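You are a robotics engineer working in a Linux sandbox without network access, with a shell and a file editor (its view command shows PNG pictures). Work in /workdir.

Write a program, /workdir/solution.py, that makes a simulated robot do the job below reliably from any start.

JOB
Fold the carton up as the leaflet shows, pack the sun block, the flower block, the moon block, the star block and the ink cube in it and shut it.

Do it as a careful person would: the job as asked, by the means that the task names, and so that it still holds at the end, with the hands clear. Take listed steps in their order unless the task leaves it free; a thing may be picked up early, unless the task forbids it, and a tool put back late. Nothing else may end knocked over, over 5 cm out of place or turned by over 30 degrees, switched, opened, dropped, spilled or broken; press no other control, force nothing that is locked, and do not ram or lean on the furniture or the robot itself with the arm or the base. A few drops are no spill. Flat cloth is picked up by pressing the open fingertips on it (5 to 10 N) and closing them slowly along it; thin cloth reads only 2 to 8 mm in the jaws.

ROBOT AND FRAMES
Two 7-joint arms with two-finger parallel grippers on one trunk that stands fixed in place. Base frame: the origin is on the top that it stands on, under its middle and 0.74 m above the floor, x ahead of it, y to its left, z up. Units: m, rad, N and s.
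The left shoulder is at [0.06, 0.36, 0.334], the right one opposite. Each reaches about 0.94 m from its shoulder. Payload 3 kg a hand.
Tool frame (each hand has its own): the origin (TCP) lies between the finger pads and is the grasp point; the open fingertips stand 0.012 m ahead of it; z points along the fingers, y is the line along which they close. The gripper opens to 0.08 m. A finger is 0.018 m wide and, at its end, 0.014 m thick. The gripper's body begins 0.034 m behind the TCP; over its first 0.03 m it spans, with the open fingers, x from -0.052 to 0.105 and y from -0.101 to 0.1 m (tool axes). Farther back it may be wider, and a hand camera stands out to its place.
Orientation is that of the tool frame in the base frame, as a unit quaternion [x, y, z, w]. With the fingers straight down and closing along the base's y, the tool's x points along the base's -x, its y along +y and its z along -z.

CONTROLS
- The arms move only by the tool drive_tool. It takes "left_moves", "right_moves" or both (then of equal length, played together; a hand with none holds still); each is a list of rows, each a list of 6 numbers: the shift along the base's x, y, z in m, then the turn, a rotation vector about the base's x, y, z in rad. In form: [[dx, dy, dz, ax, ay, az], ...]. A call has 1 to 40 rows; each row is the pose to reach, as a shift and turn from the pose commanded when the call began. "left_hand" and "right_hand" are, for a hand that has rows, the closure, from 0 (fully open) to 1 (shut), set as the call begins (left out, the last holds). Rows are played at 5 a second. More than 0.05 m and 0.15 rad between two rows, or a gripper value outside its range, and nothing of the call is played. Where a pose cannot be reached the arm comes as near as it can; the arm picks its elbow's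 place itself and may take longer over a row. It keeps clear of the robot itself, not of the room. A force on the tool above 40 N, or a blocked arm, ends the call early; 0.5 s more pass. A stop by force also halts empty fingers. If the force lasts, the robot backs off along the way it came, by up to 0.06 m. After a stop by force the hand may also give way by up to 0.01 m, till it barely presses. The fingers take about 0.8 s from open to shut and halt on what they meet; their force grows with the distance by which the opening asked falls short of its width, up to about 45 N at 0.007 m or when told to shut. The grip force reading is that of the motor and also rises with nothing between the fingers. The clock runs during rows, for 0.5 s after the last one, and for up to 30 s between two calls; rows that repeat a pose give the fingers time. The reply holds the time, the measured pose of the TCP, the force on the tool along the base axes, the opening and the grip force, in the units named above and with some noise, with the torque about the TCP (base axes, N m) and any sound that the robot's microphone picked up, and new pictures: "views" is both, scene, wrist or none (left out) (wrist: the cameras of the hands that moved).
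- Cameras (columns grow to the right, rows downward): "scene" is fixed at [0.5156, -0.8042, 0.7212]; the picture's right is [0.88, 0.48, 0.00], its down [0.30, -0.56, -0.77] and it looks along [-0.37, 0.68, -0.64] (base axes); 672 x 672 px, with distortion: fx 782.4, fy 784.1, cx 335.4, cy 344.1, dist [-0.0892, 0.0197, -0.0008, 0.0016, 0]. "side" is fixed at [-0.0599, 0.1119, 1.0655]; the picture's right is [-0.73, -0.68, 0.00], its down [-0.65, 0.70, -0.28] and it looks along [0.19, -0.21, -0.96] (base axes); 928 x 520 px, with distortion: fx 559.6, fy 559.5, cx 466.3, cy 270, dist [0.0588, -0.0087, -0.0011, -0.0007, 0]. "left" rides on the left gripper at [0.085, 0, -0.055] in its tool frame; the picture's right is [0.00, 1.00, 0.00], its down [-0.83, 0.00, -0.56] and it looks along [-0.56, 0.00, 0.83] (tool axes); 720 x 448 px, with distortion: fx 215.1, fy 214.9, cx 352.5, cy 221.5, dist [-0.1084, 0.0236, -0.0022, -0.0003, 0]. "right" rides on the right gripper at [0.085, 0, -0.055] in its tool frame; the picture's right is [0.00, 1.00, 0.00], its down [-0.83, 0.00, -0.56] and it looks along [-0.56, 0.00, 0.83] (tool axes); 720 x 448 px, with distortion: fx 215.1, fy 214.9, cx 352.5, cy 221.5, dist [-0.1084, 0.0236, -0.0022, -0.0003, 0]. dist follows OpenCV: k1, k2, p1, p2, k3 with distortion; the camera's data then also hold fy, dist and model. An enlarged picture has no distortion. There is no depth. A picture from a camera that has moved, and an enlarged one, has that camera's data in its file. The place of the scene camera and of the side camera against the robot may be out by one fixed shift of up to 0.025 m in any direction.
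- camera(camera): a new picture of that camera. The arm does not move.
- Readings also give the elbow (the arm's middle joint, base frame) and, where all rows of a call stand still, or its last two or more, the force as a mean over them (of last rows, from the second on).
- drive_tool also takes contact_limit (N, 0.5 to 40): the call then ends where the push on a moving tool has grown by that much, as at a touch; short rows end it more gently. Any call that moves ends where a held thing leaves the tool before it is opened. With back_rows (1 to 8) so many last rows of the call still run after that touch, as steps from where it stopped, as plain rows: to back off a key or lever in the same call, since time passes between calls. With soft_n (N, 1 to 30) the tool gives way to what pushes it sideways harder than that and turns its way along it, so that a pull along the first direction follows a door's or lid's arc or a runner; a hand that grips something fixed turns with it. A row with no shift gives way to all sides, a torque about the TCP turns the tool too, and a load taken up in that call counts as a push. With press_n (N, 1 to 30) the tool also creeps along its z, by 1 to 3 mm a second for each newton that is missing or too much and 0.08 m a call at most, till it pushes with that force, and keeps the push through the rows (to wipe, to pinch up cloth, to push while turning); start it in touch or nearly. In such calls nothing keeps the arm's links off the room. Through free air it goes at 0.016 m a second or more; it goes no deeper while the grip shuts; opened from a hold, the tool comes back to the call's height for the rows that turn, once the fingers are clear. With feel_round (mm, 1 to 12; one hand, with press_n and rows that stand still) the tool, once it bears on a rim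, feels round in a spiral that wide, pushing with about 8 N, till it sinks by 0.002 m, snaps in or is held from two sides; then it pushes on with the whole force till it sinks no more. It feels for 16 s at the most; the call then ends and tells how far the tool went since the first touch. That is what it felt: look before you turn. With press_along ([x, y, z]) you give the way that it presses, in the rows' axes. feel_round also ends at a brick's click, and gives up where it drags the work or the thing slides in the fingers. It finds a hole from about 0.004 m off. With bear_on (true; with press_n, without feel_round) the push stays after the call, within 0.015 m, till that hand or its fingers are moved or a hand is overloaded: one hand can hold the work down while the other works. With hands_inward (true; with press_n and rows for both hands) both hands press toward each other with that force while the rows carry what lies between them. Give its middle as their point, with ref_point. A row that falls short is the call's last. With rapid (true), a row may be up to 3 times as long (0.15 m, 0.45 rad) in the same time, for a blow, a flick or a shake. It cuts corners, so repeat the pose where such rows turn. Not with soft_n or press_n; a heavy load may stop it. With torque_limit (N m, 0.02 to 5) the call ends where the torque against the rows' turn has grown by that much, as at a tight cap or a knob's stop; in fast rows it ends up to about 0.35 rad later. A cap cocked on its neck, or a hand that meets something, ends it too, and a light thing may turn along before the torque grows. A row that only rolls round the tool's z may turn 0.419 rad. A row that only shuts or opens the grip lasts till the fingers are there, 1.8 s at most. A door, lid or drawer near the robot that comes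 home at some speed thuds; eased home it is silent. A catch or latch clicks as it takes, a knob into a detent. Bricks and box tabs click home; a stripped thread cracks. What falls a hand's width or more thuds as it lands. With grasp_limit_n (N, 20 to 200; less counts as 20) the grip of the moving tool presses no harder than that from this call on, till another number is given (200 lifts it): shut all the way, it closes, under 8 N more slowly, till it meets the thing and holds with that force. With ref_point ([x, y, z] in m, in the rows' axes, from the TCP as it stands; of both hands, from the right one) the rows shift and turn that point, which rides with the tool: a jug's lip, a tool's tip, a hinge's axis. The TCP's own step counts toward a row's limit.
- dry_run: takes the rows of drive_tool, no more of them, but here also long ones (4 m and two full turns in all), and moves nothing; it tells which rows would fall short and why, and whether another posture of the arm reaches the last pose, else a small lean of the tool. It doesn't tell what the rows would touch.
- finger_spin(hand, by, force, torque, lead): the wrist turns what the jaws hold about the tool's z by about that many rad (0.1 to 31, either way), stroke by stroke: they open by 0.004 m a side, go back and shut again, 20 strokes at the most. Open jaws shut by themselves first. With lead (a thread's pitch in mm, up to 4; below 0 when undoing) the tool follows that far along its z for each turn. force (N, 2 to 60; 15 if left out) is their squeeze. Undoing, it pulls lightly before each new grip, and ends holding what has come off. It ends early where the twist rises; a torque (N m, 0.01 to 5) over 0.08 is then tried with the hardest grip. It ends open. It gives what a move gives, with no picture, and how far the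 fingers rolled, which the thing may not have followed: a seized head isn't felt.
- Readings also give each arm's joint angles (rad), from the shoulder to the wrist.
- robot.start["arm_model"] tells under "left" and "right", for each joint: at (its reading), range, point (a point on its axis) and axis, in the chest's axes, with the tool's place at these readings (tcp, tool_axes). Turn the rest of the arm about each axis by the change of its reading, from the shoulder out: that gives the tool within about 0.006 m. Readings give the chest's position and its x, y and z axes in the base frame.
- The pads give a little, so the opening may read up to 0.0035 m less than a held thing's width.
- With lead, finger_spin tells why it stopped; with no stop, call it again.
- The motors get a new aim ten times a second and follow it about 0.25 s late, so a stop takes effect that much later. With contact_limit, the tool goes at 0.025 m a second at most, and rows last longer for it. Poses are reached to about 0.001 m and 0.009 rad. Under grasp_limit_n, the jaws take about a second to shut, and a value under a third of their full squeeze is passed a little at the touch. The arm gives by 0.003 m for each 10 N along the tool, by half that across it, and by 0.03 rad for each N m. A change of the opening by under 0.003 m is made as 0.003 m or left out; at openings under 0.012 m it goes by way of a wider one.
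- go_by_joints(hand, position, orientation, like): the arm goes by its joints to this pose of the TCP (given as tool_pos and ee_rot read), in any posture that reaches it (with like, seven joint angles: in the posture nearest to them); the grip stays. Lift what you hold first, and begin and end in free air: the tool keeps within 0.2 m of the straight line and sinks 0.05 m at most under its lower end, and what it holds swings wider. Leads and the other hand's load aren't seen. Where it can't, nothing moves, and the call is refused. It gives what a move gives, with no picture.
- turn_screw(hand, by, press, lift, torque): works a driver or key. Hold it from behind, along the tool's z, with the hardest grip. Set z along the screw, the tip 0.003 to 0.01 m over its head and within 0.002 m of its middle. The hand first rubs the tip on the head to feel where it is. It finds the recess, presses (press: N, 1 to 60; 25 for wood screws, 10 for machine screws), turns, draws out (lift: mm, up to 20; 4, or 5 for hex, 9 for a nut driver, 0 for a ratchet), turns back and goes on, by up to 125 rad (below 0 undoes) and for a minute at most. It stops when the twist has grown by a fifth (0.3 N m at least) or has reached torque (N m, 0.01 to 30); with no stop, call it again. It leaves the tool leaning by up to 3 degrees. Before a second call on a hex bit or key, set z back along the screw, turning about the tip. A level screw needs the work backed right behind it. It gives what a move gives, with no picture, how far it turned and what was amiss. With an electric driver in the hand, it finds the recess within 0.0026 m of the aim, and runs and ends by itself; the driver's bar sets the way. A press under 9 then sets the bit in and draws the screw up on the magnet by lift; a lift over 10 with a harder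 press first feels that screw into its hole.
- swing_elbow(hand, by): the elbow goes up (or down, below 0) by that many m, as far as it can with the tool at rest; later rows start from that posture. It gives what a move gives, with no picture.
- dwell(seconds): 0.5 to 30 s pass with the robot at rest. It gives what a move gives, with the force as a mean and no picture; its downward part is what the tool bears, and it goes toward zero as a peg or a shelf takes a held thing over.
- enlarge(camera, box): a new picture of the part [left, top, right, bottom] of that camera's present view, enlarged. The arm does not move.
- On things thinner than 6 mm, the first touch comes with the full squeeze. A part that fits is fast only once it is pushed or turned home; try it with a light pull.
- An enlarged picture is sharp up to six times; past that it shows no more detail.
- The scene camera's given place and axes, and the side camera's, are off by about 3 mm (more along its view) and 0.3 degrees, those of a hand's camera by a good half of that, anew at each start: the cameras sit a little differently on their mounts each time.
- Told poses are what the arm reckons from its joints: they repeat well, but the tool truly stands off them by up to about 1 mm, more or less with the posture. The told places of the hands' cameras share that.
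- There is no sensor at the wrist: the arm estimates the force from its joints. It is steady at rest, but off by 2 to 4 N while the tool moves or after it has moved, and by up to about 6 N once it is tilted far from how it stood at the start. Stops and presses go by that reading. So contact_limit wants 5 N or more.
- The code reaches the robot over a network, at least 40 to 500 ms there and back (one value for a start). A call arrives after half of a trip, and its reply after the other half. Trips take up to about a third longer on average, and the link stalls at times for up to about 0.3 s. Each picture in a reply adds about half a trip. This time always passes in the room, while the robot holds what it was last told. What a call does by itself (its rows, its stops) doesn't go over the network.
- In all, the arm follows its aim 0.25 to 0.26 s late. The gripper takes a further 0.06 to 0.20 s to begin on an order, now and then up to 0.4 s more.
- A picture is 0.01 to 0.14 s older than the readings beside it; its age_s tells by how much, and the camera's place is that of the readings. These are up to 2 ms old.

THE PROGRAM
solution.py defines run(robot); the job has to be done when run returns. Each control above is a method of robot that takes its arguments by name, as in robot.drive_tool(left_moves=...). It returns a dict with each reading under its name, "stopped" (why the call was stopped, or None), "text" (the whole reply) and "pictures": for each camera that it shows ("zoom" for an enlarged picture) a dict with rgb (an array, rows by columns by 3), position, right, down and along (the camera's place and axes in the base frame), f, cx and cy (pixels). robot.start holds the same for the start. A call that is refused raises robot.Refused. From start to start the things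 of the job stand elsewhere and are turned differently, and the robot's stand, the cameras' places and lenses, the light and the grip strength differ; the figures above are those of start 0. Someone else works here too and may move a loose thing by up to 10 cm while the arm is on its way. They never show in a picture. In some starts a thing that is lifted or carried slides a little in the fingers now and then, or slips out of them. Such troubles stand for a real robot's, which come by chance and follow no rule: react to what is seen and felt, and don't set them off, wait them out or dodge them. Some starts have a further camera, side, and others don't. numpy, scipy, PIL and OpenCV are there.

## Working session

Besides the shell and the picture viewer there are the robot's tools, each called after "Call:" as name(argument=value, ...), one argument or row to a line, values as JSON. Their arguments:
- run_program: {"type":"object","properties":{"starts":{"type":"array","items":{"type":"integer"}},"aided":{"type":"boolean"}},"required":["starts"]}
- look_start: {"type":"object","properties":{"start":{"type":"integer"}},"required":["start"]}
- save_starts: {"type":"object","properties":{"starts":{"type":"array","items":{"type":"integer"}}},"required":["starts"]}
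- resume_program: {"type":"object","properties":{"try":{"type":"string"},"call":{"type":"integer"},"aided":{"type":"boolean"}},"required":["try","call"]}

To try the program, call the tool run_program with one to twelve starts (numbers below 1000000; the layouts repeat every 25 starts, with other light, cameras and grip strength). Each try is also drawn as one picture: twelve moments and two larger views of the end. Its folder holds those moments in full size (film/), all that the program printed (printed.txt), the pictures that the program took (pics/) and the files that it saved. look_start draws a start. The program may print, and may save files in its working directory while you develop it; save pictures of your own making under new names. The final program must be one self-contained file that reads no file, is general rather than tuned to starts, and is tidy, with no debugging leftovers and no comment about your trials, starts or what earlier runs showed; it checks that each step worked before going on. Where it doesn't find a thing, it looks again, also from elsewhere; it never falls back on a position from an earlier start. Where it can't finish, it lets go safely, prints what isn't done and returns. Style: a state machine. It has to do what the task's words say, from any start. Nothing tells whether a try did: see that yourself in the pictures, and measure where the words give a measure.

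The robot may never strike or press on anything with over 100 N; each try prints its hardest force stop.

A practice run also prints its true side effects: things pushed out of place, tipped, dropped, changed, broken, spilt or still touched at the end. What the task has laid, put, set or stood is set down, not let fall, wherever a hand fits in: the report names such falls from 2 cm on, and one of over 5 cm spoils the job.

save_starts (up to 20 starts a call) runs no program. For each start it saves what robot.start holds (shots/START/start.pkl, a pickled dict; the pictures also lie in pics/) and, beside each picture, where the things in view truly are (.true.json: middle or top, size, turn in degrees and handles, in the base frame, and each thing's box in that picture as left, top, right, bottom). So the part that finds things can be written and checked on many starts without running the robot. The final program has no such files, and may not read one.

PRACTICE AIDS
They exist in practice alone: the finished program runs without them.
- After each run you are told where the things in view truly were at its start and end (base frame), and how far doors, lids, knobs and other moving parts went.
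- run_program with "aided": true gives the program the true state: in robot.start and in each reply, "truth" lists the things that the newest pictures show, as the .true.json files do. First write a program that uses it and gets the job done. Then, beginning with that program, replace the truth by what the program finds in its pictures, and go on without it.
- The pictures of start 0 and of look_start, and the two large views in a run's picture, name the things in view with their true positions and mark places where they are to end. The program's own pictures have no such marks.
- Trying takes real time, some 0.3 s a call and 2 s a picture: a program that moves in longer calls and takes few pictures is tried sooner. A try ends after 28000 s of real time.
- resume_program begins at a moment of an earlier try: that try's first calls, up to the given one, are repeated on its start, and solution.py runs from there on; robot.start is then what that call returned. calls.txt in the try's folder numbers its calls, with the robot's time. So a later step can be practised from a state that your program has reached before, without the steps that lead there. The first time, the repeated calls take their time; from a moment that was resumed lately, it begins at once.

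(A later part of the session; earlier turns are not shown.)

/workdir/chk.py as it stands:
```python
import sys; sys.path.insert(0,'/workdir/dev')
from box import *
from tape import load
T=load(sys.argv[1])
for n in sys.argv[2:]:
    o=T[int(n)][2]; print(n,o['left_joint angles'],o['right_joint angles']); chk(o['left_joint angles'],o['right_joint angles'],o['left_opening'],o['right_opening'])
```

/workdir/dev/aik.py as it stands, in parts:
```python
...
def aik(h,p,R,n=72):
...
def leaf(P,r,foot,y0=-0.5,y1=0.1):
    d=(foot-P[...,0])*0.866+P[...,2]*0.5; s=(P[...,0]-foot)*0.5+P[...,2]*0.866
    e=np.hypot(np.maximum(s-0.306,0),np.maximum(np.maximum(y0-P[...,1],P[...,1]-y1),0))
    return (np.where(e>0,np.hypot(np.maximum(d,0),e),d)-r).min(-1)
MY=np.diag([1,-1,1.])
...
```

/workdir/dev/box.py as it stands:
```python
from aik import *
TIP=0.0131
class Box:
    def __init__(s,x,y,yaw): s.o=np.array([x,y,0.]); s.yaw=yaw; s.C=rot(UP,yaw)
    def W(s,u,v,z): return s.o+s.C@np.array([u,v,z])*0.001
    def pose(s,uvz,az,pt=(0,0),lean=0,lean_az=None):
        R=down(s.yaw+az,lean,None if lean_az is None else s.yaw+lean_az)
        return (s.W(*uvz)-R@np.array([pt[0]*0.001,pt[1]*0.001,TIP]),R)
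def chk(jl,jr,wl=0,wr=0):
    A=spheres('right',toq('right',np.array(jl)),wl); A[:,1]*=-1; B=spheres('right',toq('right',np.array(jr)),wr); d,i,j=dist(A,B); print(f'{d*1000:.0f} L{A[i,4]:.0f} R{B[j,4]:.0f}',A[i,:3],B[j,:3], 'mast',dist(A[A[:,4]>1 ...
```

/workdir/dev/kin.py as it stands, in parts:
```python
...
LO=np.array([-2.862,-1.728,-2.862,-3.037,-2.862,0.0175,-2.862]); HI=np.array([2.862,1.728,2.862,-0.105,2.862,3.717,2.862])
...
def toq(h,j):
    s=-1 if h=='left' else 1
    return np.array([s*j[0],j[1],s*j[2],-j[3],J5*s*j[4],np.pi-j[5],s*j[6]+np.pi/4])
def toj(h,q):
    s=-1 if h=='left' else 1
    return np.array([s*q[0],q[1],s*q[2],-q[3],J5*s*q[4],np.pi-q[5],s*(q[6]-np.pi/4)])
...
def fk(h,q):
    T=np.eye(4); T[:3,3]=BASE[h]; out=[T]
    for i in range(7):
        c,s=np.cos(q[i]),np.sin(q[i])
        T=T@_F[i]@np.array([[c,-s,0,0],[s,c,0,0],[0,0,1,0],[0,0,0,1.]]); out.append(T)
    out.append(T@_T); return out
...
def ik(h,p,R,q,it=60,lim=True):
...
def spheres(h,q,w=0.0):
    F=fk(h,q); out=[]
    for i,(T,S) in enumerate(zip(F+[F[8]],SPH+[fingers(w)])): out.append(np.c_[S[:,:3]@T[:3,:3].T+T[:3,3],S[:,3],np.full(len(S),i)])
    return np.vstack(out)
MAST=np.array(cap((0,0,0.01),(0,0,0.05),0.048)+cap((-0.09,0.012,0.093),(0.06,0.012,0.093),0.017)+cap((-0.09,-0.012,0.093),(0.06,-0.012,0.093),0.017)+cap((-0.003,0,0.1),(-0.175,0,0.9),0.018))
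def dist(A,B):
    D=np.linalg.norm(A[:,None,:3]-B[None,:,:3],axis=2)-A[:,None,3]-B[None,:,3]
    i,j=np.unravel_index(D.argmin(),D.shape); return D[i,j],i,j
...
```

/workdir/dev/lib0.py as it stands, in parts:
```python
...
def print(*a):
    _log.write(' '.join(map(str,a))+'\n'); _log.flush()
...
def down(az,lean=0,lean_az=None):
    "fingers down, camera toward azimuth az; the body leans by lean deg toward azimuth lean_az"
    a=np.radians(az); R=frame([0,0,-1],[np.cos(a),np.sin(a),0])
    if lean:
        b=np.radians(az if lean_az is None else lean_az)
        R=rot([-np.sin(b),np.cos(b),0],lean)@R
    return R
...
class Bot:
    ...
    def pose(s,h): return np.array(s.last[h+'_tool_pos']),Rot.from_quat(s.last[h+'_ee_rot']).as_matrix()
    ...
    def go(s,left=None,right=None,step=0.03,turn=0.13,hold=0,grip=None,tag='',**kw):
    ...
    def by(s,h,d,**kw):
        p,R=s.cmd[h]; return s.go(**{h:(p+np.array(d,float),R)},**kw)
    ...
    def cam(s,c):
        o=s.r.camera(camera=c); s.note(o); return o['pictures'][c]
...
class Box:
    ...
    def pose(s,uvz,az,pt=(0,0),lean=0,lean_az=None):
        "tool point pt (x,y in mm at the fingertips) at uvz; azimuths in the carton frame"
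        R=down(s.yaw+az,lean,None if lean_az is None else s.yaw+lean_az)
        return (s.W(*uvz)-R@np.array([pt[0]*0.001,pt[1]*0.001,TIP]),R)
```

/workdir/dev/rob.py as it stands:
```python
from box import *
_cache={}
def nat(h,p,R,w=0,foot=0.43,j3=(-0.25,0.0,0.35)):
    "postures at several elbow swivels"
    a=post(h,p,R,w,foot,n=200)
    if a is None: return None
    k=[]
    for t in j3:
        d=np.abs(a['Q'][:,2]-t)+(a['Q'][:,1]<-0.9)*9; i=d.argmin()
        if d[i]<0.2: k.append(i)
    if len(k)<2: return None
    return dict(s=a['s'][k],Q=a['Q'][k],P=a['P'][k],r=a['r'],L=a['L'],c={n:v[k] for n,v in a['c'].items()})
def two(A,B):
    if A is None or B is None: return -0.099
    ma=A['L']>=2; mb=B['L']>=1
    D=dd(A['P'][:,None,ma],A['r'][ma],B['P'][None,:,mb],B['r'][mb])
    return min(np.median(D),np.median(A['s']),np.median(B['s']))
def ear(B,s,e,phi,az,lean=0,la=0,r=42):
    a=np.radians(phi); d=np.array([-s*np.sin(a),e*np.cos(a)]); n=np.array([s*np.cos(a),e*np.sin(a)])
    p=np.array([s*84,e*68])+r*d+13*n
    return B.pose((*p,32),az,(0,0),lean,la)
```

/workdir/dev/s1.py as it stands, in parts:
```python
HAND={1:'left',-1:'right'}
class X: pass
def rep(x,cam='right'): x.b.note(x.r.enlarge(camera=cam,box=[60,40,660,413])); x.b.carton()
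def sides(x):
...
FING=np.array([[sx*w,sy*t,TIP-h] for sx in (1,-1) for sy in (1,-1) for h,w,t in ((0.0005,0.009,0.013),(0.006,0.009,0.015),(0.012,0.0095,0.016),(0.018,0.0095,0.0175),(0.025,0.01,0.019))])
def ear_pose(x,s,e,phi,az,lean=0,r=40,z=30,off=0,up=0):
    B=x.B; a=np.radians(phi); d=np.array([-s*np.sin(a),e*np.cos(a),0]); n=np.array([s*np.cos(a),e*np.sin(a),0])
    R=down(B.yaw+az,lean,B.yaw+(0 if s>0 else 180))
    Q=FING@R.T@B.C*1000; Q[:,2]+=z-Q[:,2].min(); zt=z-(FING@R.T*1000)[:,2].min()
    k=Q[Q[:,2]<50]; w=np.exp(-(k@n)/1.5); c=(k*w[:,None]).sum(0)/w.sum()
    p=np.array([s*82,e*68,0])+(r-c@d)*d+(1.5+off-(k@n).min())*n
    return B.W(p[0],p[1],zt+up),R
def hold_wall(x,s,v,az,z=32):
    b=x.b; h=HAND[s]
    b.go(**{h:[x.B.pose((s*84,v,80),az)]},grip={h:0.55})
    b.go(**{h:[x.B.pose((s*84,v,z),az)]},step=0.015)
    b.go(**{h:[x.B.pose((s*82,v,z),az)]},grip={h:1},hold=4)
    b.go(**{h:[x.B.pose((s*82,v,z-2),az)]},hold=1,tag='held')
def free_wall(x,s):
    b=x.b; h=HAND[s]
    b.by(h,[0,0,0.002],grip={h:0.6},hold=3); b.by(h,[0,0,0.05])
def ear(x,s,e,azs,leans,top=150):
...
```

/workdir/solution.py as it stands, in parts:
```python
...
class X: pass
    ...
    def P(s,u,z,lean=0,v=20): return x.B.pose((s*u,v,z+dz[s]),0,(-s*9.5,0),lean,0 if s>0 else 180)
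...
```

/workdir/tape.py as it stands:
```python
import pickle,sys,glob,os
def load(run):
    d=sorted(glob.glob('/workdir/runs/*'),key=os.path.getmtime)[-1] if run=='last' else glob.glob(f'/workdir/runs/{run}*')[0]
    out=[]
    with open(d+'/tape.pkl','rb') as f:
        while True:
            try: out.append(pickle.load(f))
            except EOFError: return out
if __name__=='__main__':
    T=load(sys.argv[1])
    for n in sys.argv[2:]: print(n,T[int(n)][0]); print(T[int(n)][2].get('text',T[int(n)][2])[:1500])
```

View /workdir/v/m.png

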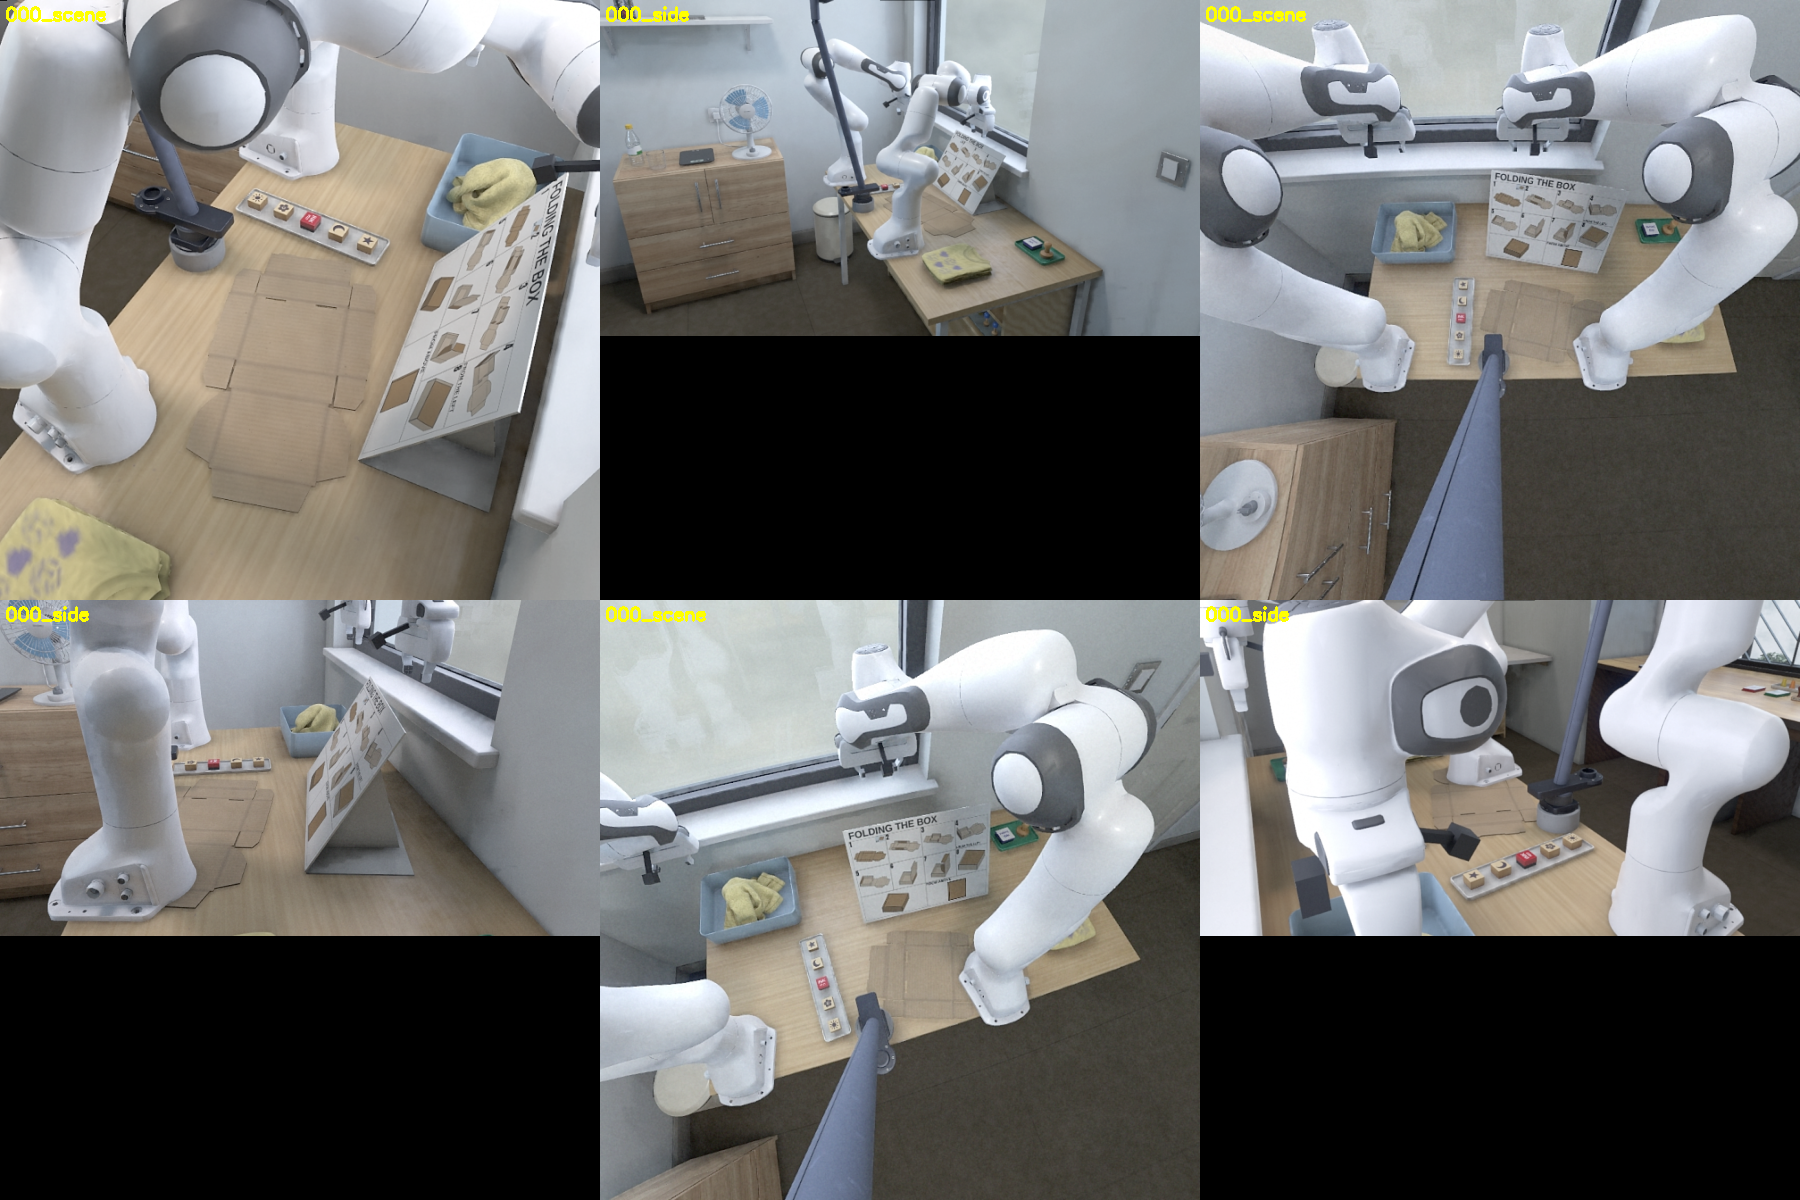

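```bash
cd /workdir; cat > dev/s2.py <<'E'
def press(x,h,uv,az,n=7):
    b=x.b
    b.go(**{h:[x.B.pose((*uv,70),az)]},grip={h:0})
    b.go(**{h:[x.B.pose((*uv,8),az)]},step=0.02)
    b.go(**{h:[x.B.pose((*uv,3-n),az)]},step=0.002,hold=1,tag='press')
def shift(x):
    b=x.b; B=x.B
    W=lambda p,az:(np.array(p),down(az))
    b.go(left=[W((0.16,-0.08,0.11),170),W((0.19,0.0,0.11),140),W((0.175,0.085,0.08),90)],grip={'left':0})
    b.go(left=[W((0.175,0.085,0.016),90)],step=0.02)
    b.go(left=[W((0.175,0.155,0.016),90)],step=0.008,tag='tray'); b.go(left=[W((0.175,0.145,0.016),90),W((0.19,0.145,0.1),90)],views='wrist')
    print(b.T['order tray'])
    hold_wall(x,-1,20,90)
    x.B=Box(0.26,-0.03,180)
    b.go(right=x.B.pose((-82,20,33),90),step=0.01,hold=1,tag='shifted'); rep(x)
    free_wall(x,-1)
def ears(x):
    b=x.b; B=x.B
    press(x,'right',(-40,150),90)
    ear(x,1,-1,[180]*4,[0]*4)
    ear(x,-1,-1,[180]*4,[0]*4)
    b.by('right',[0,0,0.075])
    b.go(left=B.pose((0,-150,80),-135))
    press(x,'left',(0,-150),-90)
    ear(x,-1,1,[45]*4,[0]*4)
    ear(x,1,1,[90]*4,[-18,-15,-5,0])
E
cat > dev/e17.py <<'E'
def run(robot):
    x=X(); x.r=robot; b=x.b=Bot(robot)
    sides(x); shift(x); ears(x)
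    b.cam('scene')
E
sed -i 's/top=150/top=156/' dev/s1.py
./mk e17 032 25
```

```text
ok ('/workdir/runs/032_start20/tape.pkl',25)
```

Call:
resume_program(
  try="032_start20",
  call=25,
  aided=true,
)

```text
start 20: the program ran to its end; ended at 100 s after 17 calls; force stops 0; side effects: gift box lid is still touched; gift box left dust is still touched; picture: runs/034_start20/film.png
truly, at the start (base frame, m): carton middle [0.244, -0.093, 0.002], turned -165.0 degrees; sun block middle [0.041, 0.163, 0.014], turned -95.0 degrees; carton inside top [0.245, -0.095, 0.003], turned -165.0 degrees; flower block middle [0.102, 0.158, 0.014], turned -95.0 degrees; moon block middle [0.223, 0.149, 0.014], turned -95.0 degrees; star block middle [0.284, 0.144, 0.014], turned -95.0 degrees; ink cube middle [0.162, 0.153, 0.014], turned -95.0 degrees; box folding leaflet middle [0.515, -0.046, 0.133], turned -88.0 degrees; yellow t-shirt middle [0.481, 0.35, 0.036], its own corners (two of the hem, then the upper outer ends) [[0.402, 0.345, 0.005], [0.474, 0.353, 0.005], [0.53, 0.251, 0.005], [0.426, 0.426, 0.005]], the middle of its top edge [0.565, 0.327, 0.009], 20% lying open; blue basket middle [0.478, 0.34, 0.04], turned -90.0 degrees; carton left side middle [0.347, -0.066, 0.002], turned to -0.0 degrees (shut 90.0, open 0.0); carton left front ear middle [0.322, 0.028, 0.002], turned to -0.0 degrees (shut 90.0, open 0.0); carton left back ear middle [0.371, -0.159, 0.002], turned to 0.0 degrees (shut 90.0, open 0.0); order tray middle [0.162, 0.153, 0.005], turned -5.0 degrees
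truly, at the end (base frame, m): carton middle [0.259, -0.03, 0.002], turned 180.0 degrees; sun block middle [0.039, 0.201, 0.014], turned -90.0 degrees; carton inside top [0.259, -0.031, 0.003], turned 180.0 degrees; flower block middle [0.1, 0.202, 0.014], turned -90.0 degrees; moon block middle [0.221, 0.202, 0.014], turned -90.0 degrees; star block middle [0.282, 0.202, 0.014], turned -90.0 degrees; ink cube middle [0.16, 0.201, 0.014], turned -90.0 degrees; carton lid middle [0.259, -0.217, 0.001], turned to 0.1 degrees (shut 90.0, open 0.0); carton right front ear middle [0.173, 0.068, 0.026], turned to -1.1 degrees (shut 90.0, open 0.0); carton left lid wing middle [0.355, -0.22, 0.001], turned to 0.0 degrees (shut 90.0, open 0.0); carton back wall middle [0.259, -0.126, 0.002], turned to -0.1 degrees (shut 90.0, open 0.0); carton left back ear middle [0.345, -0.125, 0.026], turned to -1.0 degrees (shut 90.0, open 0.0); carton lid flap middle [0.259, -0.303, 0.002], turned to 0.0 degrees (shut 90.0, open 0.0); carton wall top middle [0.26, 0.095, 0.002], turned to -0.0 degrees (shut 90.0, open 0.0); carton right side middle [0.173, -0.029, 0.026], turned to 79.7 degrees (shut 90.0, open 0.0); carton front wall middle [0.26, 0.067, 0.002], turned to 0.1 degrees (shut 90.0, open 0.0)
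truly, parts that move: carton left side turns from 90 (shut) to 0 (open) degrees: -0 at the start, -0 to 89.8 on the way, 81.5 at the end; carton left front ear turns from 90 (shut) to 0 (open) degrees: -0 at the start, -1 to -0 on the way, -1 at the end; carton left back ear turns from 90 (shut) to 0 (open) degrees: 0 at the start, -1 to 0 on the way, -1 at the end; carton right side turns from 90 (shut) to 0 (open) degrees: 80.1 at the start, 79.7 to 80.1 on the way, 79.7 at the end; carton right back ear turns from 90 (shut) to 0 (open) degrees: -1.2 at the start, -1.2 to -1.2 on the way, -1.2 at the end; carton right front ear turns from 90 (shut) to 0 (open) degrees: -1.2 at the start, -1.2 to -1.1 on the way, -1.1 at the end; carton back wall turns from 90 (shut) to 0 (open) degrees: -0 at the start, -0.1 to -0 on the way, -0.1 at the end; carton front wall turns from 90 (shut) to 0 (open) degrees: 0 at the start, 0 to 0.1 on the way, 0.1 at the end
```

```bash
cd /workdir; ./lg
```

```text
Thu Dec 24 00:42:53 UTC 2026
/workdir/runs/034_start20
=== live from here
   carton [0.241, -0.135, 0.002] -180.0 0 {'ls': 81.5, 'lfe': -1.0, 'lbe': -1.0, 'rs': 80.1, 'rbe': -1.2, 'rfe': -1.2}
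[] #26 t=72.0 
   l p=176 85 80 e=0.5 -0.1 0.2 F=0 -1 0 op=80
[] #27 t=73.5 
   l p=175 85 16 e=-0.3 -0.1 -0.4 F=0 1 0 op=80
[tray] #28 t=75.9 
   l p=176 155 16 e=0.5 0.0 0.4 F=-1 -1 -0 op=80
[] #29 t=78.0 
   l p=190 145 100 e=-0.2 0.1 -0.1 F=1 0 -1 op=80
{'name': 'order tray', 'centre': [0.16, 0.202, 0.005], 'size': [0.31, 0.075, 0.01], 'yaw': 0.0, 'tilt': 0, 'foot_top_z': [0.0, 0.01]}
[] #30 t=81.3 
   r p=324 -155 93 e=-0.3 0.1 -0.2 F=1 -0 -0 op=36
[] #31 t=82.8 
   r p=323 -155 45 e=-0.7 0.0 -0.4 F=1 -1 1 op=36
[] #32 t=84.4 
   r p=322 -156 45 e=0.5 -0.7 -0.3 F=1 -0 1 op=3
[held] #33 t=85.4 
   r p=322 -156 45 e=0.5 -0.7 1.6 F=1 -1 5 op=3
[shifted] #34 t=88.4 
   r p=341 -50 46 e=-0.6 -0.4 -0.1 F=1 -1 1 op=2
   carton [0.259, -0.029, 0.002] 180.0 0 {'ls': 89.4, 'lfe': -1.0, 'lbe': -1.0, 'rfe': -1.1}
[] #36 t=90.0 
   r p=342 -51 48 e=-0.5 -0.6 -0.1 F=1 -0 0 op=32
[] #37 t=91.5 
   r p=342 -51 98 e=-0.4 -1.0 -0.5 F=0 -1 -0 op=32
[] #38 t=93.1 
   r p=299 -181 82 e=-0.7 -1.0 -0.9 F=1 -1 -0 op=80
[] #39 t=94.5 
   r p=300 -181 21 e=0.3 -0.7 0.1 F=0 -1 2 op=80
[press] #40 t=96.6 
   r p=300 -180 15 e=0.0 -0.5 6.0 F=0 -2 24 op=80
[] #41 t=99.6 
   l p=158 89 88 e=4.6 10.6 0.6 F=0 -0 -0 op=0 q=0.2 0.5 1.3 2.7 2.1 -0.6 -3.6
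    ['left hand out of reach, approached as far as the arm can: row 12 (row 12: joint 6, 7 at its end (1 is at the shoulder); short by 0.006 m and 0.122 rad)']
```

```bash
cd /workdir; python3 chk.py 034 26 27 28 29 40 41 | grep -v mast; python3 tape.py 034 41 | cut -c1-400; cd dev; python3 - <<'E'
from rob import *
B=Box(0.26,-0.03,180)
for az in (135,180,225,270,315,0):
  for phi in (0,70,145):
    a=nat('left',*ear(B,1,-1,phi,az)); print(az,phi,None if a is None else (np.round(a['s']*1000),toj('right',a['Q'][len(a['Q'])//2]).round(2),why(a,0)))
E
```

```text
26 [1.466, -0.047, -0.323, 3.03, -0.093, 0.154, -0.339] [0.215, 0.056, 0.375, 2.763, 0.171, 0.48, 0.435]
27 [1.147, 0.307, 0.206, 2.916, 0.689, -0.099, -0.915] [0.215, 0.054, 0.375, 2.763, 0.171, 0.48, 0.435]
28 [0.511, 0.405, 0.761, 3.037, 0.963, -0.34, -1.278] [0.215, 0.054, 0.375, 2.763, 0.171, 0.48, 0.435]
29 [-0.131, 0.38, 1.393, 2.752, 2.241, -0.489, -2.621] [0.215, 0.056, 0.375, 2.763, 0.171, 0.48, 0.435]
40 [-0.133, 0.389, 1.395, 2.749, 2.241, -0.496, -2.621] [0.634, 0.319, -0.213, 2.878, -0.918, -0.084, -0.222]
41 [0.201, 0.518, 1.253, 2.658, 2.08, -0.574, -3.648] [0.634, 0.319, -0.213, 2.878, -0.918, -0.084, -0.222]
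41 drive_tool
t: 99.6
left_tool_pos: [0.1576, 0.0886, 0.0882]
left_ee_rot: [0.993, 0.121, 0.002, 0.002]
left_wrist_force: [0.1, -0.5, -0.5]
left_ft_torque: [-0.03, 0.12, 0.09]
left_opening: 0.0
left_grasp_force: 31.6
left_joint angles: [0.201, 0.518, 1.253, 2.658, 2.08, -0.574, -3.648]
left_elbow: [0.22, 0.247, 0.5961]
left hand out of reach, approached as far as the arm can: row 12 (row 12: joint 6, 7 at its end (1 is at the shoulder); short by 0.006 m and 0.122 rad)
right_tool_pos: [0.3, -0.1805, 0.0151]
right_ee_rot: [-0.706, 0.708, 0.0, 0.001]
right_wrist_force: [0.8, -2.0, 24.3]
right_ft_torque: [-0.03, 0.24, 0.05]
right_opening: 0.0799
right_grasp_force: 0.1
right_joint angles: [0.634, 0.319, -0.213, 2.878, -0.918, -0.084, -0.222]
right_elbow: [0.2121, -0.2701, 0.6088]
left joints allow a turn about the tool's z of: [0.0, -6.283]
chest position: [-0.0001, 0.0001, 0.334]
chest axes: [[1.0, 0.0, 0.0002], [0.0, 1.0, -0.0001], [-0.0002, 0.0001, 1.0]]
135 0 (array([6., 6., 6.]), array([ 1.21,  0.14,  0.  ,  3.  , -0.01,  0.01, -2.7 ]), 'mast=6 lim=30')
135 70 (array([43., 37., 46.]), array([ 1.11,  0.18, -0.01,  2.9 ,  0.02,  0.06, -2.84]), '')
135 145 (array([58., 58., 58.]), array([ 1.15,  0.24,  0.01,  2.76, -0.01,  0.14, -2.76]), '')
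180 0 (array([29., 18., 32.]), array([ 1.22,  0.14,  0.  ,  3.  , -0.  ,  0.01, -1.92]), 'lim=29')
180 70 (array([43., 37., 46.]), array([ 1.09,  0.18,  0.  ,  2.9 , -0.01,  0.06, -2.04]), '')
180 145 (array([61., 66., 64.]), array([ 1.16,  0.24, -0.  ,  2.76,  0.  ,  0.14, -1.98]), '')
225 0 (array([29., 18., 32.]), array([ 1.22,  0.14, -0.  ,  3.  ,  0.01,  0.01, -1.14]), 'lim=29')
225 70 (array([43., 37., 46.]), array([ 1.1 ,  0.18, -0.  ,  2.9 ,  0.  ,  0.06, -1.26]), '')
225 145 (array([60., 56., 57.]), array([ 1.17,  0.24, -0.01,  2.76,  0.01,  0.14, -1.2 ]), '')
270 0 (array([30., 18., 31.]), array([ 1.21,  0.14,  0.  ,  3.  , -0.02,  0.01, -0.34]), 'mast=31 lim=30')
270 70 (array([43., 37., 46.]), array([ 1.11,  0.18, -0.01,  2.9 ,  0.02,  0.06, -0.48]), '')
270 145 (array([30., 30., 30.]), array([ 1.15,  0.24,  0.01,  2.76, -0.01,  0.14, -0.4 ]), 'mast=30')
315 0 (array([6., 6., 6.]), array([ 1.22,  0.14,  0.  ,  3.  , -0.01,  0.01,  0.44]), 'mast=6 lim=29')
315 70 (array([43., 37., 46.]), array([ 1.09,  0.18,  0.  ,  2.9 , -0.01,  0.06,  0.32]), '')
315 145 (array([58., 58., 58.]), array([ 1.16,  0.24,  0.  ,  2.76, -0.  ,  0.14,  0.38]), '')
0 0 (array([29., 18., 32.]), array([ 1.22,  0.14, -0.  ,  3.  ,  0.01,  0.01,  1.21]), 'mast=32 lim=29')
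0 70 (array([43., 37., 46.]), array([ 1.1 ,  0.18,  0.  ,  2.9 , -0.  ,  0.06,  1.1 ]), '')
0 145 (array([27., 27., 27.]), array([ 1.17,  0.24, -0.01,  2.76,  0.01,  0.14,  1.16]), 'mast=27')
```

```bash
cd /workdir; cat tape.py; cat > dev/t5.py <<'E'
import sys; sys.path.insert(0,'/workdir')
from box import *
from tape import load
T=load(sys.argv[1]); prev=T[0][2]
for n,(name,kw,o) in enumerate(T):
    if name=='drive_tool':
        for h in ('left','right'):
            if h+'_moves' not in kw: continue
            q=toq('right',np.array(prev[h+'_joint angles'])); q0=q.copy(); F=fk('right',q)[8]; M=MY if h=='left' else np.eye(3); sg=-1 if h=='left' else 1
            q1=toq('right',np.array(o[h+'_joint angles'])); F1=fk('right',q1)[8]
            rows=np.array(kw[h+'_moves']); 
            for r in rows:
                q,ok=ik('right',F[:3,3]+M@r[:3],Rot.from_rotvec(sg*M@r[3:]).as_matrix()@F[:3,:3],q)
            if np.abs(q1-q0).max()>0.15: print(n,h[0],len(rows),'from',toj('right',q0).round(2),'real',toj('right',q1).round(2),'pinv-real',(toj('right',q)-toj('right',q1)).round(2))
    if 'left_tool_pos' in o: prev=o
E
cd dev; sed -i 's#runs/#/workdir/runs/#' ../tape.py; python3 t5.py 034 | sed 's/  */ /g'
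```

```text
import pickle,sys,glob,os
def load(run):
    d=sorted(glob.glob('/workdir/runs/*'),key=os.path.getmtime)[-1] if run=='last' else glob.glob(f'/workdir/runs/{run}*')[0]
    out=[]
    with open(d+'/tape.pkl','rb') as f:
        while True:
            try: out.append(pickle.load(f))
            except EOFError: return out
if __name__=='__main__':
    T=load(sys.argv[1])
    for n in sys.argv[2:]: print(n,T[int(n)][0]); print(T[int(n)][2].get('text',T[int(n)][2])[:1500])
1 l 27 from [-0.17 -0.75 0.01 2.83 0.01 1.06 -0.16] real [ 1.88 0.3 -0.38 2.35 0.23 0.52 1.58] pinv-real [-2.62 -0.75 2.64 -0.03 0.4 0.09 -0.28]
1 r 27 from [ 0.55 0.48 0.09 1.55 -0.04 1.12 0.65] real [ 0.53 -0.32 0.18 2.46 0.06 1. 0.4 ] pinv-real [ 0.01 0. -0.01 -0. -0. 0. 0. ]
2 l 11 from [ 1.88 0.3 -0.38 2.35 0.23 0.52 1.58] real [ 1.76 0.54 -0.23 2.3 0.38 0.34 1.47] pinv-real [ 0.01 0. -0.01 0. 0.02 0. -0.01]
2 r 11 from [ 0.53 -0.32 0.18 2.46 0.06 1. 0.4 ] real [ 0.58 0.41 0.09 2.56 -0.22 0.18 0.61] pinv-real [ 0. 0. -0. 0. -0. -0.01 0. ]
5 l 9 from [ 1.67 0.53 -0.16 2.3 0.43 0.33 1.38] real [ 1.66 0.54 -0.14 2.28 0.38 0.35 1.19] pinv-real [-0.02 -0. 0.01 -0. -0.03 0. 0.02]
5 r 9 from [ 0.68 0.4 0. 2.6 -0.26 0.09 0.68] real [ 0.63 0.35 -0.09 2.76 -0.2 -0.02 0.75] pinv-real [ 0. -0. -0. -0. -0.01 0.01 0.01]
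11 r 17 from [ 0.51 0.34 0.03 2.73 -0.16 0.07 0.69] real [ 0.53 0.16 0.08 2.88 -0.13 0.1 0.74] pinv-real [-0. -0. 0. -0. -0. 0. 0.]
12 r 6 from [ 0.53 0.16 0.08 2.88 -0.13 0.1 0.74] real [0.26 0.22 0.37 2.8 0.22 0.36 0.42] pinv-real [-0.01 0.01 0.01 -0. -0.02 -0. 0.01]
15 r 8 from [0.26 0.22 0.37 2.8 0.22 0.36 0.42] real [ 0.48 0.18 0.1 2.85 -0.13 0.13 0.72] pinv-real [-0.01 -0. 0. -0. -0.02 -0. 0.01]
16 r 8 from [ 0.48 0.18 0.1 2.85 -0.13 0.13 0.72] real [0.22 0.34 0.33 2.68 0.13 0.41 0.43] pinv-real [-0. -0. 0. -0. 0. 0.01 -0. ]
19 l 6 from [ 1.66 0.47 -0.23 2.29 0.28 0.4 1.2 ] real [ 1.95 0.57 -0.51 2.3 0.03 0.31 1.48] pinv-real [-0. 0. 0. 0. 0. -0.01 -0. ]
22 l 8 from [ 1.95 0.57 -0.51 2.3 0.03 0.31 1.48] real [ 1.68 0.46 -0.22 2.3 0.26 0.4 1.24] pinv-real [ 0. -0. -0. -0. 0. 0. -0.]
24 r 3 from [0.22 0.34 0.33 2.68 0.13 0.41 0.42] real [0.22 0.05 0.38 2.76 0.17 0.48 0.44] pinv-real [-0. 0. 0. -0. -0.01 -0. 0. ]
26 l 15 from [ 1.71 0.35 -0.26 2.33 0.2 0.48 1.29] real [ 1.47 -0.05 -0.32 3.03 -0.09 0.15 -0.34] pinv-real [ 0.06 0. -0.07 -0. -0.02 0.01 0.02]
27 l 4 from [ 1.47 -0.05 -0.32 3.03 -0.09 0.15 -0.34] real [ 1.15 0.31 0.21 2.92 0.69 -0.1 -0.92] pinv-real [-0.02 -0.01 -0.01 0.01 -0.09 -0. 0.06]
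28 l 9 from [ 1.15 0.31 0.21 2.92 0.69 -0.1 -0.92] real [ 0.51 0.4 0.76 3.04 0.96 -0.34 -1.28] pinv-real [ 0.09 -0.04 -0.11 0. -0.16 0.03 0.15]
29 l 4 from [ 0.51 0.4 0.76 3.04 0.96 -0.34 -1.28] real [-0.13 0.38 1.39 2.75 2.24 -0.49 -2.62] pinv-real [ 0.95 -0.72 -1. 0.29 -1.8 0.79 1.81]
30 r 13 from [0.22 0.06 0.38 2.76 0.17 0.48 0.44] real [ 0.26 -0.03 0.41 2.93 0.05 0.25 -0.94] pinv-real [-0.01 0. 0.01 -0. -0. 0. 0. ]
31 r 4 from [ 0.26 -0.03 0.41 2.93 0.05 0.25 -0.94] real [ 0.38 0.19 0.17 2.88 -0.44 0.08 -0.59] pinv-real [-0.02 0. 0.02 -0. -0.01 0. 0.01]
34 r 12 from [ 0.38 0.19 0.17 2.88 -0.44 0.08 -0.59] real [ 0.5 0.31 0.26 2.62 -0.36 0.23 -0.47] pinv-real [-0. -0. 0. 0. 0. 0. -0.01]
37 r 2 from [ 0.49 0.3 0.26 2.63 -0.36 0.23 -0.47] real [ 0.24 0.15 0.55 2.66 -0.23 0.36 -0.57] pinv-real [ 0.14 -0.01 -0.13 0. 0.06 -0. -0.04]
38 r 5 from [ 0.24 0.15 0.55 2.66 -0.23 0.36 -0.57] real [ 0.16 -0.06 0.54 3.02 0.18 0.17 -1.05] pinv-real [-0.02 -0. 0.02 -0. 0. 0.01 0. ]
39 r 4 from [ 0.16 -0.06 0.54 3.02 0.18 0.17 -1.05] real [ 0.56 0.28 -0.14 2.89 -0.9 -0.05 -0.25] pinv-real [ 0.01 0.01 -0.02 -0.01 -0.05 -0.01 0.04]
41 l 13 from [-0.13 0.39 1.4 2.75 2.24 -0.5 -2.62] real [ 0.2 0.52 1.25 2.66 2.08 -0.57 -3.65] pinv-real [-0.04 0.16 0.07 -0.02 -0.12 -0. 0. ]
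```

```bash
cd /workdir; cat > dev/fake.py <<'E'
"kinematic stand-in for the robot: checks clearances of solution.py offline"
import sys,os; sys.path.insert(0,'/workdir'); sys.path.insert(0,'/workdir/dev')
from box import *
from tape import load
class Refused(Exception): pass
def arm(h,q,w):
    S=spheres('right',q,w)
    if h=='left': S[:,1]*=-1
    return S
class Fake:
    Refused=Refused
    def __init__(s,o,n,foot=0.42):
        s.start=o; s.q={h:toq('right',np.array(o[h+'_joint angles'])) for h in ('left','right')}; s.w={h:o[h+'_opening'] for h in s.q}; s.n=n; s.foot=foot; s.t=o['t']
    def tcp(s,h):
        F=fk('right',s.q[h])[8]; M=MY if h=='left' else np.eye(3); return M@F[:3,3],M@F[:3,:3]@M
    def reply(s,text=''):
        o={'t':round(s.t,1),'stopped':None,'text':text,'pictures':{},'truth':[]}
        for h in s.q:
            p,R=s.tcp(h); o.update({h+'_tool_pos':list(p),h+'_ee_rot':list(Rot.from_matrix(R).as_quat()),h+'_wrist_force':[0,0,0],h+'_ft_torque':[0,0,0],h+'_opening':s.w[h],h+'_grasp_force':0,h+'_joint angles':list(toj('right',s.q[h]))})
        return o
    def margins(s,moved):
        S={h:arm(h,s.q[h],s.w[h]) for h in s.q}; c={}
        d,i,j=dist(S['left'],S['right']); c[f'arms']=(d,f'L{S["left"][i,4]:.0f}R{S["right"][j,4]:.0f}')
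        for h in moved:
            A=S[h]; L=A[:,4]; m=A[L>=2]; q=s.q[h]; l=np.minimum(q-LO,HI-q); t=A[(L>=3)&(L<9)]
            c[h[0]+' mast']=(dist(m,MAST)[0],''); c[h[0]+' own']=(min(dist(A[L>=6],A[L<=2])[0],dist(A[L==5],A[L<=1])[0],dist(A[L>=8],A[L==5])[0]+0.02),'')
            c[h[0]+' leaf']=(leaf(m[:,:3],m[:,3],s.foot,y1=0.2)+0.01,''); c[h[0]+' table']=((t[:,2]-t[:,3]).min()+0.012,''); c[h[0]+' lim']=(l.min()*0.3,f'J{l.argmin()+1}')
        return c
    def solve(s,h,p,R):
        M=MY if h=='left' else np.eye(3); q,ok=ik('right',M@p,M@R@M,s.q[h],lim=False); s.q[h]=q; return ok
    def report(s,cs,moved,what):
        bad=[]
        for k in cs[0]:
            i=int(np.argmin([c[k][0] for c in cs])); d,x=cs[i][k]
            if d<0.022: bad.append(f'{k} {d*1000:.0f}{x}@{i}/{len(cs)}')
        if bad or '-v' in sys.argv: print(s.n,what,' '.join(f'{h[0]}={np.round(s.tcp(h)[0]*1000).astype(int).tolist()} q={toj("right",s.q[h]).round(1).tolist()}' for h in moved).replace(', ',','),'|','; '.join(bad))
    def drive_tool(s,**kw):
        s.n+=1; moved=[h for h in s.q if h+'_moves' in kw]; P={h:s.tcp(h) for h in moved}; cs=[]
        for h in moved:
            if h+'_hand' in kw: s.w[h]=0.08*(1-kw[h+'_hand'])
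        for i in range(len(kw[moved[0]+'_moves'])):
            for h in moved:
                r=np.array(kw[h+'_moves'][i])
                if not s.solve(h,P[h][0]+r[:3],Rot.from_rotvec(r[3:]).as_matrix()@P[h][1]): print(s.n,'IK fails',h,i)
            cs.append(s.margins(moved)); s.t+=0.2
        s.t+=0.6; s.report(cs,moved,''); return s.reply()
    def go_by_joints(s,hand,position,orientation,like=None):
        s.n+=1; M=MY if hand=='left' else np.eye(3); Q=aik('right',M@np.array(position),M@Rot.from_quat(orientation).as_matrix()@M,720)
        ref=s.q[hand] if like is None else toq('right',np.array(like)); q=Q[np.linalg.norm(Q-ref,axis=1).argmin()]; q0=s.q[hand]; cs=[]
        for t in np.linspace(0,1,16): s.q[hand]=q0+(q-q0)*t; cs.append(s.margins([hand]))
        s.report(cs,[hand],'joints'); return s.reply()
    def __getattr__(s,name):
        def call(**kw):
            s.n+=1; o=s.reply(); o['pictures']={kw.get('camera','x'):{},'zoom':{}}; s.t+=kw.get('seconds',0); return o
        return call
if __name__=='__main__':
    src=open('/workdir/solution.py').read(); os.makedirs('/tmp/fk',exist_ok=True); os.chdir('/tmp/fk'); g={}; exec(compile(src,'solution.py','exec'),g)
    if g['_RESUME']:
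        T=load(g['_RESUME'][0].split('/')[-2][:3]); n=g['_RESUME'][1]; o=[e[2] for e in T[:n+1] if 'left_tool_pos' in e[2]][-1]
    else: n=0; o=dict(load(sys.argv[1])[0][2]); o['pictures']={}
    g['_Tape']._pack=lambda s,o:{}
    g['run'](Fake(o,n)); L=open('log.txt').read().split('=== live')[-1]
    print('\n'.join(l for l in L.split('\n') if 'gap' in l or 'REPLAY' in l)); print(L[L.find('Traceback'):] if 'Traceback' in L else 'end')
E
cat > fk <<'E'
#!/bin/bash
cd /workdir; ./mk $1 $2 $3 >/dev/null && python3 dev/fake.py 034 $4
E
chmod +x fk; time ./fk e17 032 25 -v
```

```text
26  l=[176,86,80] q=[1.5,-0.0,-0.4,3.0,-0.1,0.2,-0.3] | l lim 3J4@14/15
27  l=[176,86,16] q=[1.2,0.3,0.2,2.9,0.7,-0.1,-0.9] | l lim 7J4@0/4
28  l=[176,156,16] q=[0.7,0.3,0.5,3.1,0.6,-0.3,-0.9] | l lim -17J4@8/9
29  l=[191,146,100] q=[0.8,-0.3,0.4,3.2,0.4,0.3,-0.8] | l lim -39J4@3/4
30  r=[324,-156,93] q=[0.3,-0.0,0.4,2.9,0.1,0.2,-1.0] | 
31  r=[324,-156,45] q=[0.3,0.2,0.2,2.9,-0.4,0.1,-0.6] | 
32  r=[322,-156,45] q=[0.4,0.2,0.2,2.9,-0.4,0.1,-0.6] | 
33  r=[322,-156,43] q=[0.4,0.2,0.2,2.9,-0.4,0.1,-0.6] | 
34  r=[342,-51,46] q=[0.5,0.3,0.3,2.6,-0.4,0.2,-0.5] | 
36  r=[342,-51,48] q=[0.5,0.3,0.3,2.6,-0.4,0.2,-0.5] | 
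37  r=[342,-51,98] q=[0.4,0.1,0.4,2.7,-0.2,0.4,-0.6] | 
38  r=[300,-181,83] q=[0.3,-0.1,0.4,3.0,0.2,0.2,-1.0] | r lim 4J4@4/5
39  r=[300,-181,21] q=[0.6,0.3,-0.1,2.9,-0.7,-0.1,-0.4] | r lim 7J4@0/4
40  r=[300,-181,9] q=[0.7,0.3,-0.2,2.9,-0.7,-0.1,-0.4] | 
41  l=[154,79,87] q=[1.1,-0.1,0.2,3.0,0.1,0.2,-2.0] | l lim -37J4@0/13
42  l=[154,79,42] q=[1.1,0.2,-0.0,3.0,-0.4,0.0,-1.6] | l lim 3J4@0/3
43  l=[219,58,42] q=[0.9,0.2,0.1,2.9,-0.4,0.1,-1.8] | l lim 12J4@3/15
45  l=[207,19,42] q=[0.9,0.2,0.2,2.8,-0.3,0.1,-1.7] | 
48  l=[205,75,87] q=[0.7,-0.0,0.4,3.0,0.1,0.2,-2.1] | l lim 21J4@11/13
   hand gap -3 at row 11 of 13
end
real	0m1.110s
user	0m1.222s
sys	0m0.076s
```

```bash
cd /workdir; python3 - <<'E'
s=open('dev/s1.py').read()
s=s.replace("def ear_pose(x,s,e,phi,az,lean=0,r=40","def ear_pose(x,s,e,phi,az,lean=0,la=0,r=40").replace("R=down(B.yaw+az,lean,B.yaw+(0 if s>0 else 180))\n    Q=FING","R=down(B.yaw+az,lean,B.yaw+la)\n    Q=FING")
s=s.replace("def ear(x,s,e,azs,leans,top=156)","def ear(x,s,e,azs,leans,la=0,top=156)").replace("""    b=x.b; h=HAND[s]
    def E(phi,**k): return ear_pose(x,s,e,phi,np.interp(phi,[0,45,90,145],azs),np.interp(phi,[0,45,90,145],leans),**k)""","""    b=x.b; h=HAND[-e]
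    def E(phi,**k): return ear_pose(x,s,e,phi,np.interp(phi,[0,45,90,145],azs),np.interp(phi,[0,45,90,145],leans),la,**k)""").replace("up=45","up=36")
open('dev/s1.py','w').write(s)
E
cat > dev/s2.py <<'E'
def press(x,h,uv,az,n=6):
    b=x.b
    b.go(**{h:[x.B.pose((*uv,62),az)]},grip={h:0})
    b.go(**{h:[x.B.pose((*uv,8),az)]},step=0.02)
    b.go(**{h:[x.B.pose((*uv,3-n),az)]},step=0.002,hold=1,tag='press')
def shift(x):
    b=x.b; B=x.B
    W=lambda p,az:(np.array(p),down(az))
    b.go(right=[W((0.42,-0.16,0.12),200)])
    b.go(left=[W((0.2,-0.08,0.1),170),W((0.28,0.04,0.12),140),W((0.42,0.27,0.2),120)],grip={'left':0})
    b.go(right=[W((0.3,0,0.1),240),W((0.18,0.085,0.08),270)],grip={'right':0})
    b.go(right=[W((0.18,0.085,0.016),270)],step=0.02)
    b.go(right=[W((0.18,0.165,0.016),270)],step=0.008,tag='tray'); b.go(right=[W((0.18,0.155,0.016),270),W((0.19,0.13,0.1),270)],views='wrist')
    hold_wall(x,-1,20,90)
    x.B=Box(0.285,-0.02,180)
    b.go(right=x.B.pose((-82,20,33),90),step=0.01,hold=1,tag='shifted'); rep(x)
    free_wall(x,-1)
def ears(x):
    b=x.b; B=x.B
    press(x,'right',(-35,155),90)
    ear(x,-1,-1,[-45,-60,-90,-90],[0]*4)
    ear(x,1,-1,[-180,-150,-110,-100],[14,12,6,0],135)
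    b.go(right=B.pose((-35,155,62),90))
    b.go(left=B.pose((0,-150,62),-90))
    press(x,'left',(-20,-150),-90)
    ear(x,-1,1,[45,60,90,90],[0]*4)
    ear(x,1,1,[180,150,110,100],[22,18,12,5],225)
E
./fk e17 032 25
```

```text
27  l=[421,271,200] q=[1.0,-0.4,-0.8,2.8,-0.5,0.7,-0.5] | arms 20L6R5@3/19
36  r=[367,-41,46] q=[0.3,0.4,0.4,2.5,-0.5,0.3,-0.4] | r leaf 13@12/14
38  r=[367,-41,48] q=[0.3,0.4,0.4,2.5,-0.5,0.3,-0.4] | r leaf 14@0/4
43  l=[403,94,78] q=[1.3,0.3,-0.6,2.6,0.4,0.4,-0.4] | l leaf 18@7/8
44  l=[403,94,42] q=[1.2,0.4,-0.4,2.6,0.6,0.3,-0.6] | l leaf -0@2/3
45  l=[328,60,42] q=[1.2,0.3,-0.3,2.7,0.4,0.2,-1.0] | l leaf 6@0/16
66  r=[402,-134,79] q=[-0.0,0.2,0.5,2.7,-0.3,0.3,0.0] | r leaf 19@6/7
67  r=[402,-134,43] q=[0.1,0.3,0.4,2.6,-0.5,0.2,0.2] | r leaf 1@2/3
68  r=[327,-100,43] q=[0.1,0.3,0.5,2.7,-0.8,0.2,-0.2] | r leaf 7@0/16
79  r=[239,-60,44] q=[0.4,0.3,0.5,2.8,-0.5,0.3,-0.4] | arms 16L5R6@7/9
82  r=[231,-126,82] q=[-0.1,-0.1,1.0,2.9,0.2,0.5,-1.4] | arms 21L5R6@0/15

end
```

```bash
cd /workdir; sed -i 's/0.285,-0.02/0.275,-0.02/; s/\[-45,-60,-90,-90\]/[0,0,-20,-50]/; s/\[45,60,90,90\]/[0,0,20,50]/; s/(-20,-150)/(-28,-155)/; s/\[22,18,12,5\],225/[24,18,10,0],205/' dev/s2.py; ./fk e17 032 25
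```

```text
27  l=[421,271,200] q=[1.0,-0.4,-0.8,2.8,-0.5,0.7,-0.5] | arms 20L6R5@3/19
36  r=[357,-41,46] q=[0.3,0.4,0.4,2.6,-0.5,0.3,-0.4] | r leaf 22@12/14
40  r=[310,-176,75] q=[0.0,0.0,0.6,3.0,-0.0,0.2,-0.9] | r lim 15J4@4/5
61  r=[310,-176,75] q=[-0.2,0.0,0.8,3.0,-0.0,0.2,-0.9] | r lim 15J4@2/3
62  l=[276,131,75] q=[1.3,0.0,-0.5,3.0,0.0,0.2,-0.8] | l lim 19J4@5/6
66  r=[382,-129,79] q=[0.1,0.2,0.5,2.7,-0.3,0.3,0.8] | r lim 21J4@0/13

end
```

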